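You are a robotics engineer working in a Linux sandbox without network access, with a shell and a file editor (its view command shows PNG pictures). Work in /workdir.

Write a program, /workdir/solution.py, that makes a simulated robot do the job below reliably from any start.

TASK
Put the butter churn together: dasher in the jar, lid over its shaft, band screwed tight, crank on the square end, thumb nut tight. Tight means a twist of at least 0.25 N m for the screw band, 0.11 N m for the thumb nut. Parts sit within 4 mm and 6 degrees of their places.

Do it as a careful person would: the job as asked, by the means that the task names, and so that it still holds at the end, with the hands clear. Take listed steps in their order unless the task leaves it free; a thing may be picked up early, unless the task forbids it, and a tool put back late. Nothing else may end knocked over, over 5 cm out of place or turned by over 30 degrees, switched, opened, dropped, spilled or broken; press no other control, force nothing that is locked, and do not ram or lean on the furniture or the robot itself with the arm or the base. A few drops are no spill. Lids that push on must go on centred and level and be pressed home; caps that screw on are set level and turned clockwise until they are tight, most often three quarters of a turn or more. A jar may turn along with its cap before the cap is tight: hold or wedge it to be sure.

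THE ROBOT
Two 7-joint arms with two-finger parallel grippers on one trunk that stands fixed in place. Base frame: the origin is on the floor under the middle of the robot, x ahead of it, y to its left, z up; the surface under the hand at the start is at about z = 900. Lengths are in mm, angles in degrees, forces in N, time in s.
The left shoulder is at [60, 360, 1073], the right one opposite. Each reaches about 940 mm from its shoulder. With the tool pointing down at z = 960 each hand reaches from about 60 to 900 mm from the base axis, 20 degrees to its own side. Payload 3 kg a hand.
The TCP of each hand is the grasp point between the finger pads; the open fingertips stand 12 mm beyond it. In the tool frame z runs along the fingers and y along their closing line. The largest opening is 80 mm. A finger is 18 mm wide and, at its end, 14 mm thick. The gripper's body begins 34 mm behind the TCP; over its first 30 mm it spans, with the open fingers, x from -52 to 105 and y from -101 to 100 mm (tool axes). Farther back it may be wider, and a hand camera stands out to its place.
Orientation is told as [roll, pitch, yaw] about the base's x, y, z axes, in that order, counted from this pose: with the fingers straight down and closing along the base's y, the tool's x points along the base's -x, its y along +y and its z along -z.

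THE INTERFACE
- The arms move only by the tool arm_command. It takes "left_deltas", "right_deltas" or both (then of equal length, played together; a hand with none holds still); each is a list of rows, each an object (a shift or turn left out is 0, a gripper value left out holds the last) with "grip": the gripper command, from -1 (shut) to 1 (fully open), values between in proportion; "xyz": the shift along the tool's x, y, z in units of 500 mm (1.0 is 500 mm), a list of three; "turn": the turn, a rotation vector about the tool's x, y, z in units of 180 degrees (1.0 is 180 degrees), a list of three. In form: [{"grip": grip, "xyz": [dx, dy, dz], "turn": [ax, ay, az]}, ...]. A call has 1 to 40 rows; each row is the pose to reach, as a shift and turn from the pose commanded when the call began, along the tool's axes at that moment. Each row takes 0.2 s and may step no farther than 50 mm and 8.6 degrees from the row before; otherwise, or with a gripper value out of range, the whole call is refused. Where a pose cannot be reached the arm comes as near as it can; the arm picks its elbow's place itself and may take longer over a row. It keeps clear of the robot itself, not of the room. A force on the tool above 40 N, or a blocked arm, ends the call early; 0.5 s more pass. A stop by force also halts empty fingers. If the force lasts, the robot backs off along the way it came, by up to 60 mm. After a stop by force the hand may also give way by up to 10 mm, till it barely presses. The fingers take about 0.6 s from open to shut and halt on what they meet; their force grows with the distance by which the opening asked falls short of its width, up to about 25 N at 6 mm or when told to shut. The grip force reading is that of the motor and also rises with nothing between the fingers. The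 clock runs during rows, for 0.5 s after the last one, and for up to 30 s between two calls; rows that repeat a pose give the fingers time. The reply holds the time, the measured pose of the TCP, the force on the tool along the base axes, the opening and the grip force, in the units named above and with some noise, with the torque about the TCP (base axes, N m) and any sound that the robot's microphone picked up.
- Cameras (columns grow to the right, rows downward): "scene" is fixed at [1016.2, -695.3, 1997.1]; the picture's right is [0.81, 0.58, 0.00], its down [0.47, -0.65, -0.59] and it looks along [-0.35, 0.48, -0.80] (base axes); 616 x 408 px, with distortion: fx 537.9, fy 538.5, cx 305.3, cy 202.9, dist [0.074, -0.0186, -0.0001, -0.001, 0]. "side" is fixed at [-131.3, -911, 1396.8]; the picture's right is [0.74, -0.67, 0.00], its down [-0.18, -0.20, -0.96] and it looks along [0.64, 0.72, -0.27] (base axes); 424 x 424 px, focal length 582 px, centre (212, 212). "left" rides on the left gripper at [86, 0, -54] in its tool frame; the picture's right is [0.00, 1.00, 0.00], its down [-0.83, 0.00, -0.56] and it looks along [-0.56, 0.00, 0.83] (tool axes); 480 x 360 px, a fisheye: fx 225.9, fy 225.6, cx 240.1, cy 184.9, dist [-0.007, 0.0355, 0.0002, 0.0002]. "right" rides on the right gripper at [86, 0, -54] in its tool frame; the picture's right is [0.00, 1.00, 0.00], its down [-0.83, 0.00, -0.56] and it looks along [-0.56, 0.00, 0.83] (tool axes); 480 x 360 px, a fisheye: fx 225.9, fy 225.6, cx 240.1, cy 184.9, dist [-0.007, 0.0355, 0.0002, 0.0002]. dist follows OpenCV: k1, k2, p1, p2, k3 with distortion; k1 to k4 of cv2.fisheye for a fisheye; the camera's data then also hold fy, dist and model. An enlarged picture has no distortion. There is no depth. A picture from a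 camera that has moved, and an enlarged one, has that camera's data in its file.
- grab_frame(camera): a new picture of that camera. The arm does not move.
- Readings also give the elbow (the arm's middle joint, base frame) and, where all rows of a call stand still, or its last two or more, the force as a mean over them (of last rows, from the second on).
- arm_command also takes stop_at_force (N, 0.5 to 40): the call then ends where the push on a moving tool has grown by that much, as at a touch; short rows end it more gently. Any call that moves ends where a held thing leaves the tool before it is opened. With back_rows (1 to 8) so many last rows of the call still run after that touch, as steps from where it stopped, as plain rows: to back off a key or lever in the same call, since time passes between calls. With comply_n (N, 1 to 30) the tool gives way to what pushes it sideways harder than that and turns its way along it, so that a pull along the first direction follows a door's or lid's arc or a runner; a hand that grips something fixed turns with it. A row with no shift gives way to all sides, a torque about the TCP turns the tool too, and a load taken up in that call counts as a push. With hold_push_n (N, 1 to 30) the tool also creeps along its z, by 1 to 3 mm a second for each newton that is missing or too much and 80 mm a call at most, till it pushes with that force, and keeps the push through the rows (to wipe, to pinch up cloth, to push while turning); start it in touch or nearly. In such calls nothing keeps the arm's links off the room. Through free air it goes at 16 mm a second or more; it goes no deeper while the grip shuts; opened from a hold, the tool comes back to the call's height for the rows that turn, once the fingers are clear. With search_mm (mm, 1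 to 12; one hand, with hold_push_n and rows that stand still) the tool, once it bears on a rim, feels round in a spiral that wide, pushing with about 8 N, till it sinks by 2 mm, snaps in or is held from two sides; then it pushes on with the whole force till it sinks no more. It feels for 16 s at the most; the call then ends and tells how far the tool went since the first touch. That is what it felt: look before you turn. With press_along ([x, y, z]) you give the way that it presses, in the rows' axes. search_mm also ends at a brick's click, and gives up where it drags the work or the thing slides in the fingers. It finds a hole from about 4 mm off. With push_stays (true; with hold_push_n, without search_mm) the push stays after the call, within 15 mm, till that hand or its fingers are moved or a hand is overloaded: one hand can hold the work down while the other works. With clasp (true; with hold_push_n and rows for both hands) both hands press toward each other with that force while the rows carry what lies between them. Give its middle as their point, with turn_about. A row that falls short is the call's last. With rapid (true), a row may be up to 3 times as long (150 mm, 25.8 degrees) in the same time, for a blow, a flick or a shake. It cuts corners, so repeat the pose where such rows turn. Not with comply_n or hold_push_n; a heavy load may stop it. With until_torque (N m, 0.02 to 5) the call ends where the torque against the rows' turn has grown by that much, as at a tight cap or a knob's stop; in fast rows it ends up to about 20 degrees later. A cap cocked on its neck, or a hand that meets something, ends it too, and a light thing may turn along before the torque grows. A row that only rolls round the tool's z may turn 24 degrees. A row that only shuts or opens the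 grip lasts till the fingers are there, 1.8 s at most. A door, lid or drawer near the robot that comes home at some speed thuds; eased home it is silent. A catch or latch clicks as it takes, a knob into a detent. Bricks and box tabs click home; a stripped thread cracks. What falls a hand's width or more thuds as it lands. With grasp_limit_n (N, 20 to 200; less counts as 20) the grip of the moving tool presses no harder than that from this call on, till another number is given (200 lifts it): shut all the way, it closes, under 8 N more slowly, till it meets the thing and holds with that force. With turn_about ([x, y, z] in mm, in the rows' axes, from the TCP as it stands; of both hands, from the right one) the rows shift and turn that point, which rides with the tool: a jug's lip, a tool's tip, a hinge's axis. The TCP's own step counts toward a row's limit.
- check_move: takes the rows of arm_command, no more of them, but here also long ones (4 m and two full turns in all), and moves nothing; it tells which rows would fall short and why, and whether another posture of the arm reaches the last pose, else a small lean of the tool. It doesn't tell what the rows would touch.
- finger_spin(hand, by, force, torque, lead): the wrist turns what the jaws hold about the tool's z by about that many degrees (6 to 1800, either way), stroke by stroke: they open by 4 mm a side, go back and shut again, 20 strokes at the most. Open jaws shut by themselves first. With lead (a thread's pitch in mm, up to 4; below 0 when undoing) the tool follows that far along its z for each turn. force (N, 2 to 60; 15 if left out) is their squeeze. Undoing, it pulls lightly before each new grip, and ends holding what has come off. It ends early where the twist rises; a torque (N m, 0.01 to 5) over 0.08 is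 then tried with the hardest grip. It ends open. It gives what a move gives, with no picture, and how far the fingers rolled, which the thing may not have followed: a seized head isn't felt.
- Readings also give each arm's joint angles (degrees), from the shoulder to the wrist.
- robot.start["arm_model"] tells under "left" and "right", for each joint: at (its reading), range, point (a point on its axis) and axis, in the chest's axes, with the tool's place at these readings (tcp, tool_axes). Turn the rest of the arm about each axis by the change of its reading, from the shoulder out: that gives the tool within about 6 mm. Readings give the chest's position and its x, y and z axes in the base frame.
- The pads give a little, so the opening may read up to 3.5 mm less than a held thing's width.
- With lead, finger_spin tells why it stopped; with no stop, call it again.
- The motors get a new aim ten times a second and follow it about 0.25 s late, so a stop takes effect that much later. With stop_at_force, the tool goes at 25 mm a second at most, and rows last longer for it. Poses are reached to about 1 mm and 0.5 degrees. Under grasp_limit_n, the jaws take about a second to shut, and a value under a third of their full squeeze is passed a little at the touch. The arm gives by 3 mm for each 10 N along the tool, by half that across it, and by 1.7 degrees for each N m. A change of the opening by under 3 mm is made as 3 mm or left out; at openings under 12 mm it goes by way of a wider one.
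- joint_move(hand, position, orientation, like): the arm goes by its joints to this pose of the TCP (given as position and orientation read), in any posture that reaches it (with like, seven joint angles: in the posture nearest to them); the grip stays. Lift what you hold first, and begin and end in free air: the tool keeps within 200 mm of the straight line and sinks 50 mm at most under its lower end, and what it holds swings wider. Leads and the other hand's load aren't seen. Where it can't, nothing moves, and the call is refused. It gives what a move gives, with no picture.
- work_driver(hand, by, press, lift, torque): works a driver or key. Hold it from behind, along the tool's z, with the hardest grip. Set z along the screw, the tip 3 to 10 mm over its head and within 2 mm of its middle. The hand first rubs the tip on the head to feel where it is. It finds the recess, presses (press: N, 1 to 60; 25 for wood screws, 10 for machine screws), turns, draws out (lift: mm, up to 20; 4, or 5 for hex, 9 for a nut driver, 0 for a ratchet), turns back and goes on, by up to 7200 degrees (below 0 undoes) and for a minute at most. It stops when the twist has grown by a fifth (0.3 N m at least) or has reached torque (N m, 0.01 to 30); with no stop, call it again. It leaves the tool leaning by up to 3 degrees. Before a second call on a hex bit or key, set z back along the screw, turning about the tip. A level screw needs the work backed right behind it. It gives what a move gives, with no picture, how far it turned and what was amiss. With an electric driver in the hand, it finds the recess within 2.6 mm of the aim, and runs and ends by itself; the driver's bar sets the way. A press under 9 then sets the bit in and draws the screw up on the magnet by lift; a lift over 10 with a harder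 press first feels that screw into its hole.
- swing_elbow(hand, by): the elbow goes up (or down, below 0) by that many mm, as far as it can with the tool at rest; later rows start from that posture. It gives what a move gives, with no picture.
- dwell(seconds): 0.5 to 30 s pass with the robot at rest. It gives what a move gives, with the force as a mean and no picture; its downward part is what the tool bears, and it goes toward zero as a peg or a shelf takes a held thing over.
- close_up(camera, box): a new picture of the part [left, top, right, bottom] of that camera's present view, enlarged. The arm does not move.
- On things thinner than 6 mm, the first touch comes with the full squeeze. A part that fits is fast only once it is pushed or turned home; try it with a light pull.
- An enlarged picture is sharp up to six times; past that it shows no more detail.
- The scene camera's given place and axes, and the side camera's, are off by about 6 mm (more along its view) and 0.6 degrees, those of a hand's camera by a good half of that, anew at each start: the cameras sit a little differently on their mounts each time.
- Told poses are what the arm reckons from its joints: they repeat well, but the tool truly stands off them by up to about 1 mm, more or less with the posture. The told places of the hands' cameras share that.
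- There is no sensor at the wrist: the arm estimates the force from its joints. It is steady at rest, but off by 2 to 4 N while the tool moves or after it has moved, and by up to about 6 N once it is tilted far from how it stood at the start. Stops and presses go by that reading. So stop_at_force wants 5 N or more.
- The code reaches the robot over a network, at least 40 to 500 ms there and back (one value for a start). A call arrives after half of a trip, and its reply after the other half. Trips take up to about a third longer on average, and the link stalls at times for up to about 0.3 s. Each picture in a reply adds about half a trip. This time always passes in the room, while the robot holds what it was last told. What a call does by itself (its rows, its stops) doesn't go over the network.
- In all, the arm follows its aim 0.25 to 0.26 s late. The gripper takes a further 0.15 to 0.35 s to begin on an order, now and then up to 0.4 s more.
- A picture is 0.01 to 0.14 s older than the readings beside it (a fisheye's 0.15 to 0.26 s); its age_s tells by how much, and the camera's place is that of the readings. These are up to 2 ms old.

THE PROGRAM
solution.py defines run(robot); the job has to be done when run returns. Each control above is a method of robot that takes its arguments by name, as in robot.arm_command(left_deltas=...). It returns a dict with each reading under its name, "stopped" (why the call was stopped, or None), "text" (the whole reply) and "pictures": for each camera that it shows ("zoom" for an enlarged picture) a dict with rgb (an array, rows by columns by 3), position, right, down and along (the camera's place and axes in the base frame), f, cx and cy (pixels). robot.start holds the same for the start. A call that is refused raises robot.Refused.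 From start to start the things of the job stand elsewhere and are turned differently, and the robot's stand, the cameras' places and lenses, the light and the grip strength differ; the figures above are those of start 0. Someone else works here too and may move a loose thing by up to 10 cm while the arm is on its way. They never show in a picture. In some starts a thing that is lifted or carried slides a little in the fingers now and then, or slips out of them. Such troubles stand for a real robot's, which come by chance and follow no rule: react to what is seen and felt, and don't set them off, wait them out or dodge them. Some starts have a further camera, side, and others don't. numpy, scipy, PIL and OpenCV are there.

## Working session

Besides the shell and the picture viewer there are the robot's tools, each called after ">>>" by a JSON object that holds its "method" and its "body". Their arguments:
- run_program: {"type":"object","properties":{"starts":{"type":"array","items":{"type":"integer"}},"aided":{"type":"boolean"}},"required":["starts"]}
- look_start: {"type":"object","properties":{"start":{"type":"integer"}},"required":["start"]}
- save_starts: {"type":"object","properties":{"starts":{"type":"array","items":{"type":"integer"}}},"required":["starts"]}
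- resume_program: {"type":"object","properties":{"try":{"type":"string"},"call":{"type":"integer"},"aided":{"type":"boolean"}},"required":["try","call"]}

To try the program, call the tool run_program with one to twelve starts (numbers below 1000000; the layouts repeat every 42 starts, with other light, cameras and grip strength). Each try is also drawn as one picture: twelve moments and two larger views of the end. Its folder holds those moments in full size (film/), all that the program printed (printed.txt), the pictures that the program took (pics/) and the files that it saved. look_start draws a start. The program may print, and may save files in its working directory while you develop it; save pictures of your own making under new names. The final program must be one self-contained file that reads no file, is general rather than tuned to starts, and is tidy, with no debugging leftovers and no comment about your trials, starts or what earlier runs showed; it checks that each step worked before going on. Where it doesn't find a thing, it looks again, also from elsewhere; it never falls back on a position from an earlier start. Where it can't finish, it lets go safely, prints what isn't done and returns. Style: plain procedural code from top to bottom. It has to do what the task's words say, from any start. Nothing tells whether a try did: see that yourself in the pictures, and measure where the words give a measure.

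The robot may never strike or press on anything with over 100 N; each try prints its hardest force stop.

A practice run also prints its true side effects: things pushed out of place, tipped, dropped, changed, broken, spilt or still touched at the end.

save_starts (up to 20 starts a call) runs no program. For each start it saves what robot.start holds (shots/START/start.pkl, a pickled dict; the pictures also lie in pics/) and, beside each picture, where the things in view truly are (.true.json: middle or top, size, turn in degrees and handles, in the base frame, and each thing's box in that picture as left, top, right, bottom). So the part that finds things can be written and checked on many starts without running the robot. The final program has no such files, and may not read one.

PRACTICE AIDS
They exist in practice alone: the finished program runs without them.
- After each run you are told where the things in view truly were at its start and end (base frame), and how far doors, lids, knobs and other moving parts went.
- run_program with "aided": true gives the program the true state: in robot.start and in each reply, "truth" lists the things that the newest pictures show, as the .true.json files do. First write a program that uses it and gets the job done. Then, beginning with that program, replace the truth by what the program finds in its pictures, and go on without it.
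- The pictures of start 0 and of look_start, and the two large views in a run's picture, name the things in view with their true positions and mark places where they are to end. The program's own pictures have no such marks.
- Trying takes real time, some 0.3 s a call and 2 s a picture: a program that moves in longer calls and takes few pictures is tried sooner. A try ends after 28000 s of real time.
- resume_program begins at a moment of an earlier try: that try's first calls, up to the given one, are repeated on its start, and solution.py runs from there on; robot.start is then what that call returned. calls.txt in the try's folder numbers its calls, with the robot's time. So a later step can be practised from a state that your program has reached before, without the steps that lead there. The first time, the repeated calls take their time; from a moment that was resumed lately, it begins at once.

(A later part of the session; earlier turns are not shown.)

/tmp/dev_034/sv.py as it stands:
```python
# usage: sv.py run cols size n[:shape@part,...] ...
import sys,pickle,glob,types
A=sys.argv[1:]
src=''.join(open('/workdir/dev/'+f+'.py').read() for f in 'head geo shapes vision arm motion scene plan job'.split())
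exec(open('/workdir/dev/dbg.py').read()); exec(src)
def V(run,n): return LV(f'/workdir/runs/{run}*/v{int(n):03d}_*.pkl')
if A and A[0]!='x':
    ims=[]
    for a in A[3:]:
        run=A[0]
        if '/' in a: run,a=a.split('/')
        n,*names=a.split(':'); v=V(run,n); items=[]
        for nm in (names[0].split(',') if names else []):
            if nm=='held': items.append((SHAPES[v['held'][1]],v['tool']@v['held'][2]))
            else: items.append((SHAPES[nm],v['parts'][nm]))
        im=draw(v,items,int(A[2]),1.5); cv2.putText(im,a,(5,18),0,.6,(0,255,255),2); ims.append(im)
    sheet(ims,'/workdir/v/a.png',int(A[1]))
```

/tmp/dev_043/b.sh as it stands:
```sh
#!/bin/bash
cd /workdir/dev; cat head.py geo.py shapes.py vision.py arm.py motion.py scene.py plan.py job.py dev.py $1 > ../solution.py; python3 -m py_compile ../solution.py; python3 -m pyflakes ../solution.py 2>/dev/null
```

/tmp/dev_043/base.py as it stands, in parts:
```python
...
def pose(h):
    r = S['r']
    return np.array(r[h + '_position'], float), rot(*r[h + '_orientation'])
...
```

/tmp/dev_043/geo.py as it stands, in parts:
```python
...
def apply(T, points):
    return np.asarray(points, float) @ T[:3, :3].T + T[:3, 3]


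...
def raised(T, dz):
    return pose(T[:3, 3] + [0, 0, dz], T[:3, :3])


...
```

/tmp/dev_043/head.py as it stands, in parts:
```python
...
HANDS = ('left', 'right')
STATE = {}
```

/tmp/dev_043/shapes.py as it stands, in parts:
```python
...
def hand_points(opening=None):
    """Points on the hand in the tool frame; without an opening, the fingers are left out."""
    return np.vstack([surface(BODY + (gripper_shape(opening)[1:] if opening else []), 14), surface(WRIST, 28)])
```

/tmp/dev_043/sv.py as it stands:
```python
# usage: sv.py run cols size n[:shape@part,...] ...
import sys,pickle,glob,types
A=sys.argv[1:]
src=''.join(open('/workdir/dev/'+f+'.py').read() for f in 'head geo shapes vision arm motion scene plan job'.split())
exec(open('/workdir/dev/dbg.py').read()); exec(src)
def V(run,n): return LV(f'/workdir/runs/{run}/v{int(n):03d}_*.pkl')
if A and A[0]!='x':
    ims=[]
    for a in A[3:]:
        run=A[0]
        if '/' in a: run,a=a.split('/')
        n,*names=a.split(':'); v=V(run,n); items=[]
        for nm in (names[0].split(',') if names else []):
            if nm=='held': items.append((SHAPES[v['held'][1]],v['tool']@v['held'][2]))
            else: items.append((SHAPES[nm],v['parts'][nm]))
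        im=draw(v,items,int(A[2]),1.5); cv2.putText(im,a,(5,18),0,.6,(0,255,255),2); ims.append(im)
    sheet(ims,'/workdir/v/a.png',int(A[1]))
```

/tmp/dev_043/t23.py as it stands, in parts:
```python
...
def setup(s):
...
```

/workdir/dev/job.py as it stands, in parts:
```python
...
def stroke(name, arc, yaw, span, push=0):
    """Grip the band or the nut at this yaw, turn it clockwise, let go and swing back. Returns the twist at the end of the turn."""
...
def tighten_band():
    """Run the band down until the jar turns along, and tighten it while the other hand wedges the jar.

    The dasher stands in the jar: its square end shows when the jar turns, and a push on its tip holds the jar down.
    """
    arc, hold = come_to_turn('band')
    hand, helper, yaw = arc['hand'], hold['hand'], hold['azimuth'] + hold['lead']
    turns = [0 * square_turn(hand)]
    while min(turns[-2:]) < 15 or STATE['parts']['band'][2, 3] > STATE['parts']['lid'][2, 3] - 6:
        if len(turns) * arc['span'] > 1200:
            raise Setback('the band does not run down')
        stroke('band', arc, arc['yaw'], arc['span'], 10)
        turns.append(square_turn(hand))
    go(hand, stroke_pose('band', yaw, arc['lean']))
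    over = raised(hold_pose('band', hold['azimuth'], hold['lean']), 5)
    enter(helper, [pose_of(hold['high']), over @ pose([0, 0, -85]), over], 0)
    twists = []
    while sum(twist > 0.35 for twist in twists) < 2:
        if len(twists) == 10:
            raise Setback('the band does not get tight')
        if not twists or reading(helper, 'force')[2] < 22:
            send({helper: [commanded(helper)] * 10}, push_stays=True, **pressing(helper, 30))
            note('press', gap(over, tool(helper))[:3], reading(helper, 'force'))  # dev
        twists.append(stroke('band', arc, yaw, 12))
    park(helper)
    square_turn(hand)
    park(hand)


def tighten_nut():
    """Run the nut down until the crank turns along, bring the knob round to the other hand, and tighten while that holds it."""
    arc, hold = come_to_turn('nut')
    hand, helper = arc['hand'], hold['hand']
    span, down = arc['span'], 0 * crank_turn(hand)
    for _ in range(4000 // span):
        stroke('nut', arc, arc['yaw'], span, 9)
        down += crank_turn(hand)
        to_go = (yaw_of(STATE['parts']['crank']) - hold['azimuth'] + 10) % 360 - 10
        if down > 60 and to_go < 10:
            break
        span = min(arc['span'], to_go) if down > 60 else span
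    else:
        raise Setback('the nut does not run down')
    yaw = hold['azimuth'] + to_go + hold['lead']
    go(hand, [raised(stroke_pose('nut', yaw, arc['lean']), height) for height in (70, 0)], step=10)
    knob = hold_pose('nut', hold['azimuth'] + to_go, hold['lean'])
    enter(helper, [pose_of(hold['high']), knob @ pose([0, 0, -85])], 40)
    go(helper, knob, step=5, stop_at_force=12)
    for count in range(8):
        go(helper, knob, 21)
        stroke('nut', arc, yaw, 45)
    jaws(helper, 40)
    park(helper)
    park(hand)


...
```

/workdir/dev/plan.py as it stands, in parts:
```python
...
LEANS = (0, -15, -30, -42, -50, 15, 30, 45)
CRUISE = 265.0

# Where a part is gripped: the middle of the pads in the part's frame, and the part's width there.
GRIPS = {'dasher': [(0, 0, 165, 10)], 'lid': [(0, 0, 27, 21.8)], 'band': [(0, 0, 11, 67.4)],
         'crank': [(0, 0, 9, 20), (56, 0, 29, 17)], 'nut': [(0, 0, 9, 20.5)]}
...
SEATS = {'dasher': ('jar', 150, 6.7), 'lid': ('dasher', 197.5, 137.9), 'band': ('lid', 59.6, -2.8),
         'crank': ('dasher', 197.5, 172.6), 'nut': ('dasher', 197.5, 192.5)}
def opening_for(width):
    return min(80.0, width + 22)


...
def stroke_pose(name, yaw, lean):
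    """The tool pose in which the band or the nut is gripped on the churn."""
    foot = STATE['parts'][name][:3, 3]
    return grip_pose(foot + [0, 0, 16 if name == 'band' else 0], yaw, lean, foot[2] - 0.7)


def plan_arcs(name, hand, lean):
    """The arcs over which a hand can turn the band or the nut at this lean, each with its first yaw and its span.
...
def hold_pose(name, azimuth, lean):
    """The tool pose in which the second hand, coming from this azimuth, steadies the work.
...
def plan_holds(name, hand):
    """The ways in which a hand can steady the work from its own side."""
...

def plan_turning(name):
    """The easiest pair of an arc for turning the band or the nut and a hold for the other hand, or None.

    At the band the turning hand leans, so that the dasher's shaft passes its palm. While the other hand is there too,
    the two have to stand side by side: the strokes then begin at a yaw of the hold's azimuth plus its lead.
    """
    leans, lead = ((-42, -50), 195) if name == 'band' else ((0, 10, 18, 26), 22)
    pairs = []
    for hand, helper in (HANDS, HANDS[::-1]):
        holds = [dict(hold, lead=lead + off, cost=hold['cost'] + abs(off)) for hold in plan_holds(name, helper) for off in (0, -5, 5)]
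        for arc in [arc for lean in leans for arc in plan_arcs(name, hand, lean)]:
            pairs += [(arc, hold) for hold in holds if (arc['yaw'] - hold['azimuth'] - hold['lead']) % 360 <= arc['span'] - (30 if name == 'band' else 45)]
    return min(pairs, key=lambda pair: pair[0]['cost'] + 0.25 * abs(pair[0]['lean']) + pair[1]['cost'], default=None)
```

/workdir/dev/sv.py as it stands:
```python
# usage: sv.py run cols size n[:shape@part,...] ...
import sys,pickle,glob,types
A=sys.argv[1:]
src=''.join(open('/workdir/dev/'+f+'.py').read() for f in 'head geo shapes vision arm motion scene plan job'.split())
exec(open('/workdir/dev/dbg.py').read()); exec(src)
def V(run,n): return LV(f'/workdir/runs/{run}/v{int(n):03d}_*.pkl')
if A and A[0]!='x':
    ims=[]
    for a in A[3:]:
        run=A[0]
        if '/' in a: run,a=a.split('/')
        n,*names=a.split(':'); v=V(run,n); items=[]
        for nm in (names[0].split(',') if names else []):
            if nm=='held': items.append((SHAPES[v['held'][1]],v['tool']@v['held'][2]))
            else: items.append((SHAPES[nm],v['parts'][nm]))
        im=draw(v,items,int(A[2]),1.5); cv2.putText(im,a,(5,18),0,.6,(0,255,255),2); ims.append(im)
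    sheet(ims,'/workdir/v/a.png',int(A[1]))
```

```bash
cd /workdir/dev && sed -i "s/for off in (0, -5, 5)\]/for off in (0, -5, 5) + (-11, 11) * (name == 'nut')]/" plan.py && cat > t37.py <<'E'
import sys; sys.argv=['x']
exec(open('/workdir/dev/t23.py').read())
f=lambda d:' '.join(f"{k}={round(float(v)) if k!='hand' else v}" for k,v in d.items() if k!='high')
for s in (2,5):
    setup(s); STATE['fitted']=[]
    for n in SEATS:
        g,e,z=SEATS[n]; STATE['parts'][n]=raised(STATE['parts'][g],z); STATE['fitted'].append(n)
    print(s,*map(f,plan_turning('nut') or []),sep=' | ')
    for h in HANDS:
        print(h,'holds',[(x['azimuth'],x['lean'],round(x['cost'])) for x in plan_holds('nut',h)])
        for l in (0,10,18,26): print(h,l,[(int(a['yaw']),int(a['span']),round(a['cost'])) for a in plan_arcs('nut',h,l)][::2])
E
python3 t37.py | cut -c1-260
```

```text
2 | hand=left lean=26 yaw=30 span=130 cost=25 | hand=right azimuth=-80 lean=75 cost=117 lead=27
left holds [(80, 75, 3), (80, 62, 5), (90, 75, 1), (90, 62, 4), (100, 75, 0), (100, 62, 4), (110, 75, 0), (110, 62, 3), (120, 75, 0), (120, 62, 4), (130, 75, 1), (130, 62, 4), (140, 75, 2), (140, 62, 4), (150, 62, 5), (170, 62, 7)]
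left 0 []
left 10 [(-30, 60, 81)]
left 18 [(-60, 40, 78), (-40, 60, 55), (-20, 80, 43), (0, 90, 34), (20, 110, 31)]
left 26 [(-60, 40, 75), (-40, 60, 51), (-20, 80, 39), (0, 100, 32), (20, 120, 27), (40, 140, 38)]
right holds [(-80, 75, 112), (-90, 75, 1), (-90, 62, 4), (-100, 75, 0), (-100, 62, 4), (-110, 75, 0), (-110, 62, 3), (-120, 75, 0), (-120, 62, 4), (-130, 75, 1), (-130, 62, 4), (-140, 75, 3), (-140, 62, 4), (-160, 62, 10), (-170, 75, 16), (-170, 62, 6)]
right 0 []
right 10 []
right 18 [(10, 40, 93), (30, 50, 63), (50, 70, 49)]
right 26 [(0, 40, 97), (20, 50, 61), (40, 70, 44), (60, 90, 34), (80, 110, 35)]
5
left holds [(80, 75, 2), (80, 62, 7), (90, 75, 1), (90, 62, 4), (100, 75, 0), (100, 62, 4), (110, 75, 0), (110, 62, 3), (120, 75, 0), (120, 62, 4), (130, 75, 1), (130, 62, 4), (140, 75, 5), (140, 62, 5), (160, 62, 8), (170, 75, 7), (170, 62, 6)]
left 0 []
left 10 []
left 18 []
left 26 [(-40, 40, 83), (-20, 60, 59)]
right holds [(-80, 62, 71), (-90, 62, 91), (-100, 75, 22), (-100, 62, 23), (-110, 75, 0), (-110, 62, 3), (-120, 75, 0), (-120, 62, 4), (-130, 75, 1), (-130, 62, 4), (-140, 75, 2), (-140, 62, 4), (-150, 62, 5), (-160, 62, 9), (-170, 62, 8)]
right 0 []
right 10 [(-20, 40, 97), (0, 60, 58), (20, 70, 45), (40, 90, 37), (60, 120, 35)]
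right 18 [(-20, 40, 78), (0, 60, 54), (20, 80, 42), (40, 90, 34), (60, 110, 28), (80, 140, 25)]
right 26 [(-20, 40, 76), (0, 60, 52), (20, 80, 40), (40, 100, 32), (60, 110, 27), (80, 130, 23)]
```

```bash
cd /workdir/dev && cat > t32.py <<'E'
import sys; sys.argv=['x','x']
exec(open('sv.py').read())
STATE.update(parts={'crank':pose([0,0,1080]),'nut':pose([0,0,1094.5]),'dasher':pose([0,0,907.5]),'band':pose([0,0,1037])})
for hl in (82,-82):
    H=cKDTree(apply(hold_pose('band',0,hl),hand_points(1)))
    for lean in (-42,-50):
        print(hl,lean,[ (a,round(H.query(apply(stroke_pose('band',a,lean),hand_points(80)))[0].min())) for a in range(160,221,5)])
for hl in (75,62):
    H=cKDTree(apply(hold_pose('nut',0,hl),hand_points(40)))
    for lean in (0,10,18,26):
        print(hl,lean,[ (a,round(H.query(apply(stroke_pose('nut',a,lean),hand_points(34)))[0].min())) for a in range(-50,1,5)])
E
python3 t32.py
```

```text
82 -42 [(160, 2), (165, 5), (170, 2), (175, 2), (180, 3), (185, 4), (190, 2), (195, 3), (200, 5), (205, 3), (210, 4), (215, 4), (220, 2)]
82 -50 [(160, 9), (165, 11), (170, 13), (175, 14), (180, 15), (185, 14), (190, 14), (195, 14), (200, 13), (205, 13), (210, 8), (215, 3), (220, 3)]
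-82 -42 [(160, 7), (165, 7), (170, 7), (175, 8), (180, 8), (185, 7), (190, 7), (195, 6), (200, 5), (205, 5), (210, 4), (215, 3), (220, 3)]
-82 -50 [(160, 13), (165, 14), (170, 14), (175, 14), (180, 15), (185, 14), (190, 13), (195, 11), (200, 9), (205, 8), (210, 6), (215, 3), (220, 2)]
75 0 [(-50, 6), (-45, 5), (-40, 8), (-35, 13), (-30, 17), (-25, 19), (-20, 22), (-15, 25), (-10, 29), (-5, 32), (0, 35)]
75 10 [(-50, 9), (-45, 10), (-40, 13), (-35, 15), (-30, 18), (-25, 20), (-20, 23), (-15, 26), (-10, 30), (-5, 33), (0, 36)]
75 18 [(-50, 10), (-45, 12), (-40, 14), (-35, 16), (-30, 19), (-25, 21), (-20, 24), (-15, 28), (-10, 31), (-5, 34), (0, 37)]
75 26 [(-50, 11), (-45, 13), (-40, 15), (-35, 18), (-30, 20), (-25, 23), (-20, 26), (-15, 28), (-10, 30), (-5, 33), (0, 35)]
62 0 [(-50, 4), (-45, 3), (-40, 5), (-35, 5), (-30, 12), (-25, 18), (-20, 20), (-15, 20), (-10, 20), (-5, 21), (0, 22)]
62 10 [(-50, 4), (-45, 3), (-40, 7), (-35, 10), (-30, 17), (-25, 19), (-20, 22), (-15, 25), (-10, 29), (-5, 32), (0, 33)]
62 18 [(-50, 6), (-45, 7), (-40, 9), (-35, 15), (-30, 18), (-25, 21), (-20, 24), (-15, 27), (-10, 30), (-5, 32), (0, 35)]
62 26 [(-50, 6), (-45, 9), (-40, 14), (-35, 17), (-30, 20), (-25, 22), (-20, 24), (-15, 26), (-10, 28), (-5, 31), (0, 33)]
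```

```bash
cd /workdir/dev && python3 - <<'E'
s=open('plan.py').read()
i=s.index("def plan_turning(")
s=s[:i]+'''def hands_apart(name, lean, hold_lean, yaws):
    """How near the turning hand comes to the steadying one at these yaws, counted from the latter's azimuth."""
    helper = cKDTree(apply(hold_pose(name, 0, hold_lean), hand_points(40 if name == 'nut' else 1)))
    return min(helper.query(apply(stroke_pose(name, yaw, lean), hand_points(opening_for(GRIPS[name][0][3]))))[0].min() for yaw in yaws)


def plan_turning(name):
    """The easiest pair of an arc for turning the band or the nut and a hold for the other hand, or None.

    At the band the turning hand leans, so that the dasher's shaft passes its palm. While the other hand is there too,
    the two have to stand side by side: the strokes are then short, and begin at the hold's azimuth plus its lead.
    """
    leans, leads = ((-42, -50), range(180, 201, 5)) if name == 'band' else ((0, 10, 18, 26), range(3, 44, 5))
    pairs, apart = [], {}
    for hand, helper in (HANDS, HANDS[::-1]):
        holds = [dict(hold, lead=lead) for hold in plan_holds(name, helper) for lead in leads]
        for arc in [arc for lean in leans for arc in plan_arcs(name, hand, lean)]:
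            for hold in holds:
                key = (arc['lean'], hold['lean'], (hold['lead'], hold['lead'] - SHORT_STROKE[name]))
                if (arc['yaw'] - hold['azimuth'] - hold['lead']) % 360 <= arc['span'] - SHORT_STROKE[name]:
                    apart[key] = apart.get(key) or hands_apart(name, *key)
                    pairs.append((arc['cost'] + 0.25 * abs(arc['lean']) + hold['cost'] + 200 / apart[key], arc, hold))
    return min(pairs, key=lambda pair: pair[0])[1:] if pairs else None
'''
s=s.replace("CRUISE = 265.0\n","CRUISE = 265.0\nSHORT_STROKE = {'band': 12, 'nut': 45}\n")
open('plan.py','w').write(s)
s=open('job.py').read()
s=s.replace("stroke('band', arc, yaw, 12)","stroke('band', arc, yaw, SHORT_STROKE['band'])").replace("stroke('nut', arc, yaw, 45)","stroke('nut', arc, yaw, SHORT_STROKE['nut'])")
open('job.py','w').write(s)
E
time python3 t27.py 2>&1 | cut -c1-170; ./b.sh
```

```text
0 | band | [662. -11.] | hand=left lean=-50 yaw=-110 span=140 cost=26 | hand=right azimuth=-70 lean=82 cost=13 lead=195
0 | nut | [662. -11.] | hand=right lean=0 yaw=140 span=160 cost=19 | hand=left azimuth=110 lean=75 cost=0 lead=23
2 | band | [755.  25.] | hand=right lean=-50 yaw=-80 span=40 cost=82 | hand=left azimuth=90 lean=82 cost=1 lead=190
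2 | nut | [755.  25.] | hand=left lean=26 yaw=30 span=130 cost=25 | hand=right azimuth=-90 lean=75 cost=1 lead=38
3 | band | [508. 197.] | hand=left lean=-50 yaw=80 span=140 cost=21 | hand=right azimuth=-110 lean=82 cost=0 lead=190
3 | nut | [508. 197.] | hand=left lean=0 yaw=-40 span=160 cost=19 | hand=right azimuth=-110 lean=75 cost=0 lead=23
5 | band | [762. -71.] | hand=right lean=-50 yaw=-70 span=60 cost=56 | hand=left azimuth=100 lean=82 cost=0 lead=190
5 | nut | [762. -71.] | hand=right lean=26 yaw=90 span=150 cost=22 | hand=left azimuth=80 lean=75 cost=2 lead=8
8 | band | [649.   1.] | hand=left lean=-50 yaw=-110 span=140 cost=24 | hand=right azimuth=-70 lean=-82 cost=12 lead=195
8 | nut | [649.   1.] | hand=left lean=0 yaw=-70 span=160 cost=19 | hand=right azimuth=-110 lean=75 cost=0 lead=23
9 | band | [555.  68.] | hand=left lean=-50 yaw=80 span=140 cost=26 | hand=right azimuth=-110 lean=82 cost=0 lead=190
9 | nut | [555.  68.] | hand=left lean=0 yaw=-50 span=160 cost=19 | hand=right azimuth=-110 lean=75 cost=0 lead=23
12 | band | [761.  63.] | hand=left lean=-50 yaw=110 span=40 cost=77 | hand=right azimuth=-110 lean=82 cost=0 lead=195
12 | nut | [761.  63.] | hand=left lean=18 yaw=30 span=130 cost=26 | hand=right azimuth=-80 lean=62 cost=7 lead=28
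15 | band | [ 636. -123.] | hand=right lean=-50 yaw=-30 span=130 cost=30 | hand=left azimuth=110 lean=82 cost=0 lead=190
15 | nut | [ 636. -123.] | hand=right lean=0 yaw=140 span=160 cost=19 | hand=left azimuth=110 lean=75 cost=0 lead=23
17 | band | [586. 279.] | hand=left lean=-50 yaw=80 span=140 cost=21 | hand=right azimuth=-110 lean=82 cost=0 lead=190
17 | nut | [586. 279.] | hand=left lean=0 yaw=-30 span=160 cost=19 | hand=right azimuth=-110 lean=75 cost=0 lead=23
18 | band | [752.  45.] | hand=left lean=-50 yaw=110 span=40 cost=77 | hand=right azimuth=-100 lean=82 cost=0 lead=190
18 | nut | [752.  45.] | hand=left lean=26 yaw=30 span=130 cost=24 | hand=right azimuth=-90 lean=75 cost=1 lead=38
25 | band | [710.  81.] | hand=left lean=-50 yaw=110 span=60 cost=52 | hand=right azimuth=-110 lean=82 cost=0 lead=190
25 | nut | [710.  81.] | hand=left lean=0 yaw=-60 span=160 cost=20 | hand=right azimuth=-110 lean=75 cost=0 lead=23
28 | band | [663. -98.] | hand=right lean=-50 yaw=-60 span=60 cost=49 | hand=left azimuth=110 lean=82 cost=0 lead=190
28 | nut | [663. -98.] | hand=right lean=0 yaw=140 span=160 cost=19 | hand=left azimuth=110 lean=75 cost=0 lead=23
[[-164.0, 164.0], [-99.0, 99.0], [-164.0, 164.0], [6.0, 174.0], [-164.0, 164.0], [-33.0, 179.0], [-209.0, 119.0]]
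real	0m18.037s
user	0m18.092s
sys	0m0.132s
```

```bash
cd /workdir/dev && ls -la && ./b.sh && wc -l ../solution.py head.py geo.py shapes.py vision.py arm.py motion.py scene.py plan.py job.py dev.py
```

```text
total 416
drwxr-xr-x  2 agent agent  4096 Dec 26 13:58 .
drwxr-xr-x 10 agent agent  4096 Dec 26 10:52 ..
-rw-r--r--  1 agent agent   278 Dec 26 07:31 C20.pkl
-rw-r--r--  1 agent agent  3385 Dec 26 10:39 arm.py
-rwxr-xr-x  1 agent agent   222 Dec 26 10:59 b.sh
-rw-r--r--  1 agent agent  1762 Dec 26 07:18 base.py
-rw-r--r--  1 agent agent  3416 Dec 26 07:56 dbg.py
-rw-r--r--  1 agent agent  2777 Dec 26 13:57 dev.py
-rw-r--r--  1 agent agent  1909 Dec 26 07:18 e1.py
-rw-r--r--  1 agent agent   952 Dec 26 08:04 e10.py
-rw-r--r--  1 agent agent  2273 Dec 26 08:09 e11.py
-rw-r--r--  1 agent agent  1450 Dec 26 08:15 e12.py
-rw-r--r--  1 agent agent   954 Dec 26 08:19 e13.py
-rw-r--r--  1 agent agent   934 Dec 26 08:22 e14.py
-rw-r--r--  1 agent agent  1115 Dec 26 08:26 e15.py
-rw-r--r--  1 agent agent  1315 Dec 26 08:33 e16.py
-rw-r--r--  1 agent agent  1700 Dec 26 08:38 e17.py
-rw-r--r--  1 agent agent   254 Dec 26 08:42 e18.py
-rw-r--r--  1 agent agent   967 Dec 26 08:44 e19.py
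-rw-r--r--  1 agent agent  2605 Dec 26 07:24 e2.py
-rw-r--r--  1 agent agent  1579 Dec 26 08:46 e20.py
-rw-r--r--  1 agent agent   471 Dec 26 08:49 e21.py
-rw-r--r--  1 agent agent   766 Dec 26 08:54 e22.py
-rw-r--r--  1 agent agent  1349 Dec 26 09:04 e23.py
-rw-r--r--  1 agent agent  1317 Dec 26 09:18 e24.py
-rw-r--r--  1 agent agent  1587 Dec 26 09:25 e25.py
-rw-r--r--  1 agent agent  1287 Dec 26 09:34 e26.py
-rw-r--r--  1 agent agent  1457 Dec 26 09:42 e27.py
-rw-r--r--  1 agent agent   863 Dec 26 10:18 e28.py
-rw-r--r--  1 agent agent  3171 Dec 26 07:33 e3.py
-rw-r--r--  1 agent agent  1096 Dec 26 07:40 e4.py
-rw-r--r--  1 agent agent  1885 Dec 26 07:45 e5.py
-rw-r--r--  1 agent agent  1385 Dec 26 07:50 e6.py
-rw-r--r--  1 agent agent  2503 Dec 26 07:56 e7.py
-rw-r--r--  1 agent agent  1037 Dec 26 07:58 e8.py
-rw-r--r--  1 agent agent  1239 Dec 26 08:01 e9.py
-rw-r--r--  1 agent agent  2389 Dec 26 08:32 fing.pkl
-rw-r--r--  1 agent agent  1175 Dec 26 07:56 geo.py
-rw-r--r--  1 agent agent   173 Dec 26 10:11 head.py
-rw-r--r--  1 agent agent 24862 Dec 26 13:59 job.py
-rwxr-xr-x  1 agent agent   451 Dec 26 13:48 lg.sh
-rwxr-xr-x  1 agent agent   297 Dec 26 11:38 mkres.sh
-rw-r--r--  1 agent agent  5659 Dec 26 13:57 motion.py
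-rw-r--r--  1 agent agent  5778 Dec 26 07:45 motion0.py
-rw-r--r--  1 agent agent 16275 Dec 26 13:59 plan.py
-rw-r--r--  1 agent agent 10040 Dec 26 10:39 plan0.py
-rw-r--r--  1 agent agent   136 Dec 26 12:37 res.py
-rw-r--r--  1 agent agent  7194 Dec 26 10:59 scene.py
-rw-r--r--  1 agent agent  7668 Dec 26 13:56 shapes.py
-rw-r--r--  1 agent agent   843 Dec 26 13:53 sv.py
-rw-r--r--  1 agent agent   923 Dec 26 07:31 t1.py
-rw-r--r--  1 agent agent  1194 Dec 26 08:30 t10.py
-rw-r--r--  1 agent agent  3667 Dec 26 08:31 t11.py
-rw-r--r--  1 agent agent  3880 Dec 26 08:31 t12.py
-rw-r--r--  1 agent agent   209 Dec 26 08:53 t13.py
-rw-r--r--  1 agent agent  1456 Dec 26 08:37 t14.py
-rw-r--r--  1 agent agent   271 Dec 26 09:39 t15.py
-rw-r--r--  1 agent agent  1207 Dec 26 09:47 t16.py
-rw-r--r--  1 agent agent   816 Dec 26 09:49 t17.py
-rw-r--r--  1 agent agent   827 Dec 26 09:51 t18.py
-rw-r--r--  1 agent agent  1731 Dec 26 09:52 t19.py
-rw-r--r--  1 agent agent  1351 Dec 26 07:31 t2.py
-rw-r--r--  1 agent agent   864 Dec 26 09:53 t20.py
-rw-r--r--  1 agent agent   238 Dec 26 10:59 t21.py
-rw-r--r--  1 agent agent   898 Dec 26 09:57 t22.py
-rw-r--r--  1 agent agent  1677 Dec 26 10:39 t23.py
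-rw-r--r--  1 agent agent  1018 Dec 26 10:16 t24.py
-rw-r--r--  1 agent agent   770 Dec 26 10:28 t25.py
-rw-r--r--  1 agent agent   548 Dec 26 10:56 t26.py
-rw-r--r--  1 agent agent   493 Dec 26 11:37 t27.py
-rw-r--r--  1 agent agent  2346 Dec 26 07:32 t3.py
-rw-r--r--  1 agent agent  1259 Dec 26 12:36 t30.py
-rw-r--r--  1 agent agent  1077 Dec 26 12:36 t31.py
-rw-r--r--  1 agent agent   656 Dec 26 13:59 t32.py
-rw-r--r--  1 agent agent  1368 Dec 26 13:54 t33.py
-rw-r--r--  1 agent agent   387 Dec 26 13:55 t34.py
-rw-r--r--  1 agent agent   662 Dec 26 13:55 t35.py
-rw-r--r--  1 agent agent  1069 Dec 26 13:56 t36.py
-rw-r--r--  1 agent agent   636 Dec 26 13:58 t37.py
-rw-r--r--  1 agent agent   869 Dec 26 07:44 t4.py
-rw-r--r--  1 agent agent   808 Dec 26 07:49 t5.py
-rw-r--r--  1 agent agent  1325 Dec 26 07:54 t6.py
-rw-r--r--  1 agent agent  1145 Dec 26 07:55 t7.py
-rw-r--r--  1 agent agent   227 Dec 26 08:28 t8.py
-rw-r--r--  1 agent agent   746 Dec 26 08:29 t9.py
-rw-r--r--  1 agent agent  2348 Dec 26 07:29 t_cal.py
-rw-r--r--  1 agent agent  7134 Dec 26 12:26 vision.py
-rw-r--r--  1 agent agent  3079 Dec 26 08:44 xp.py
```

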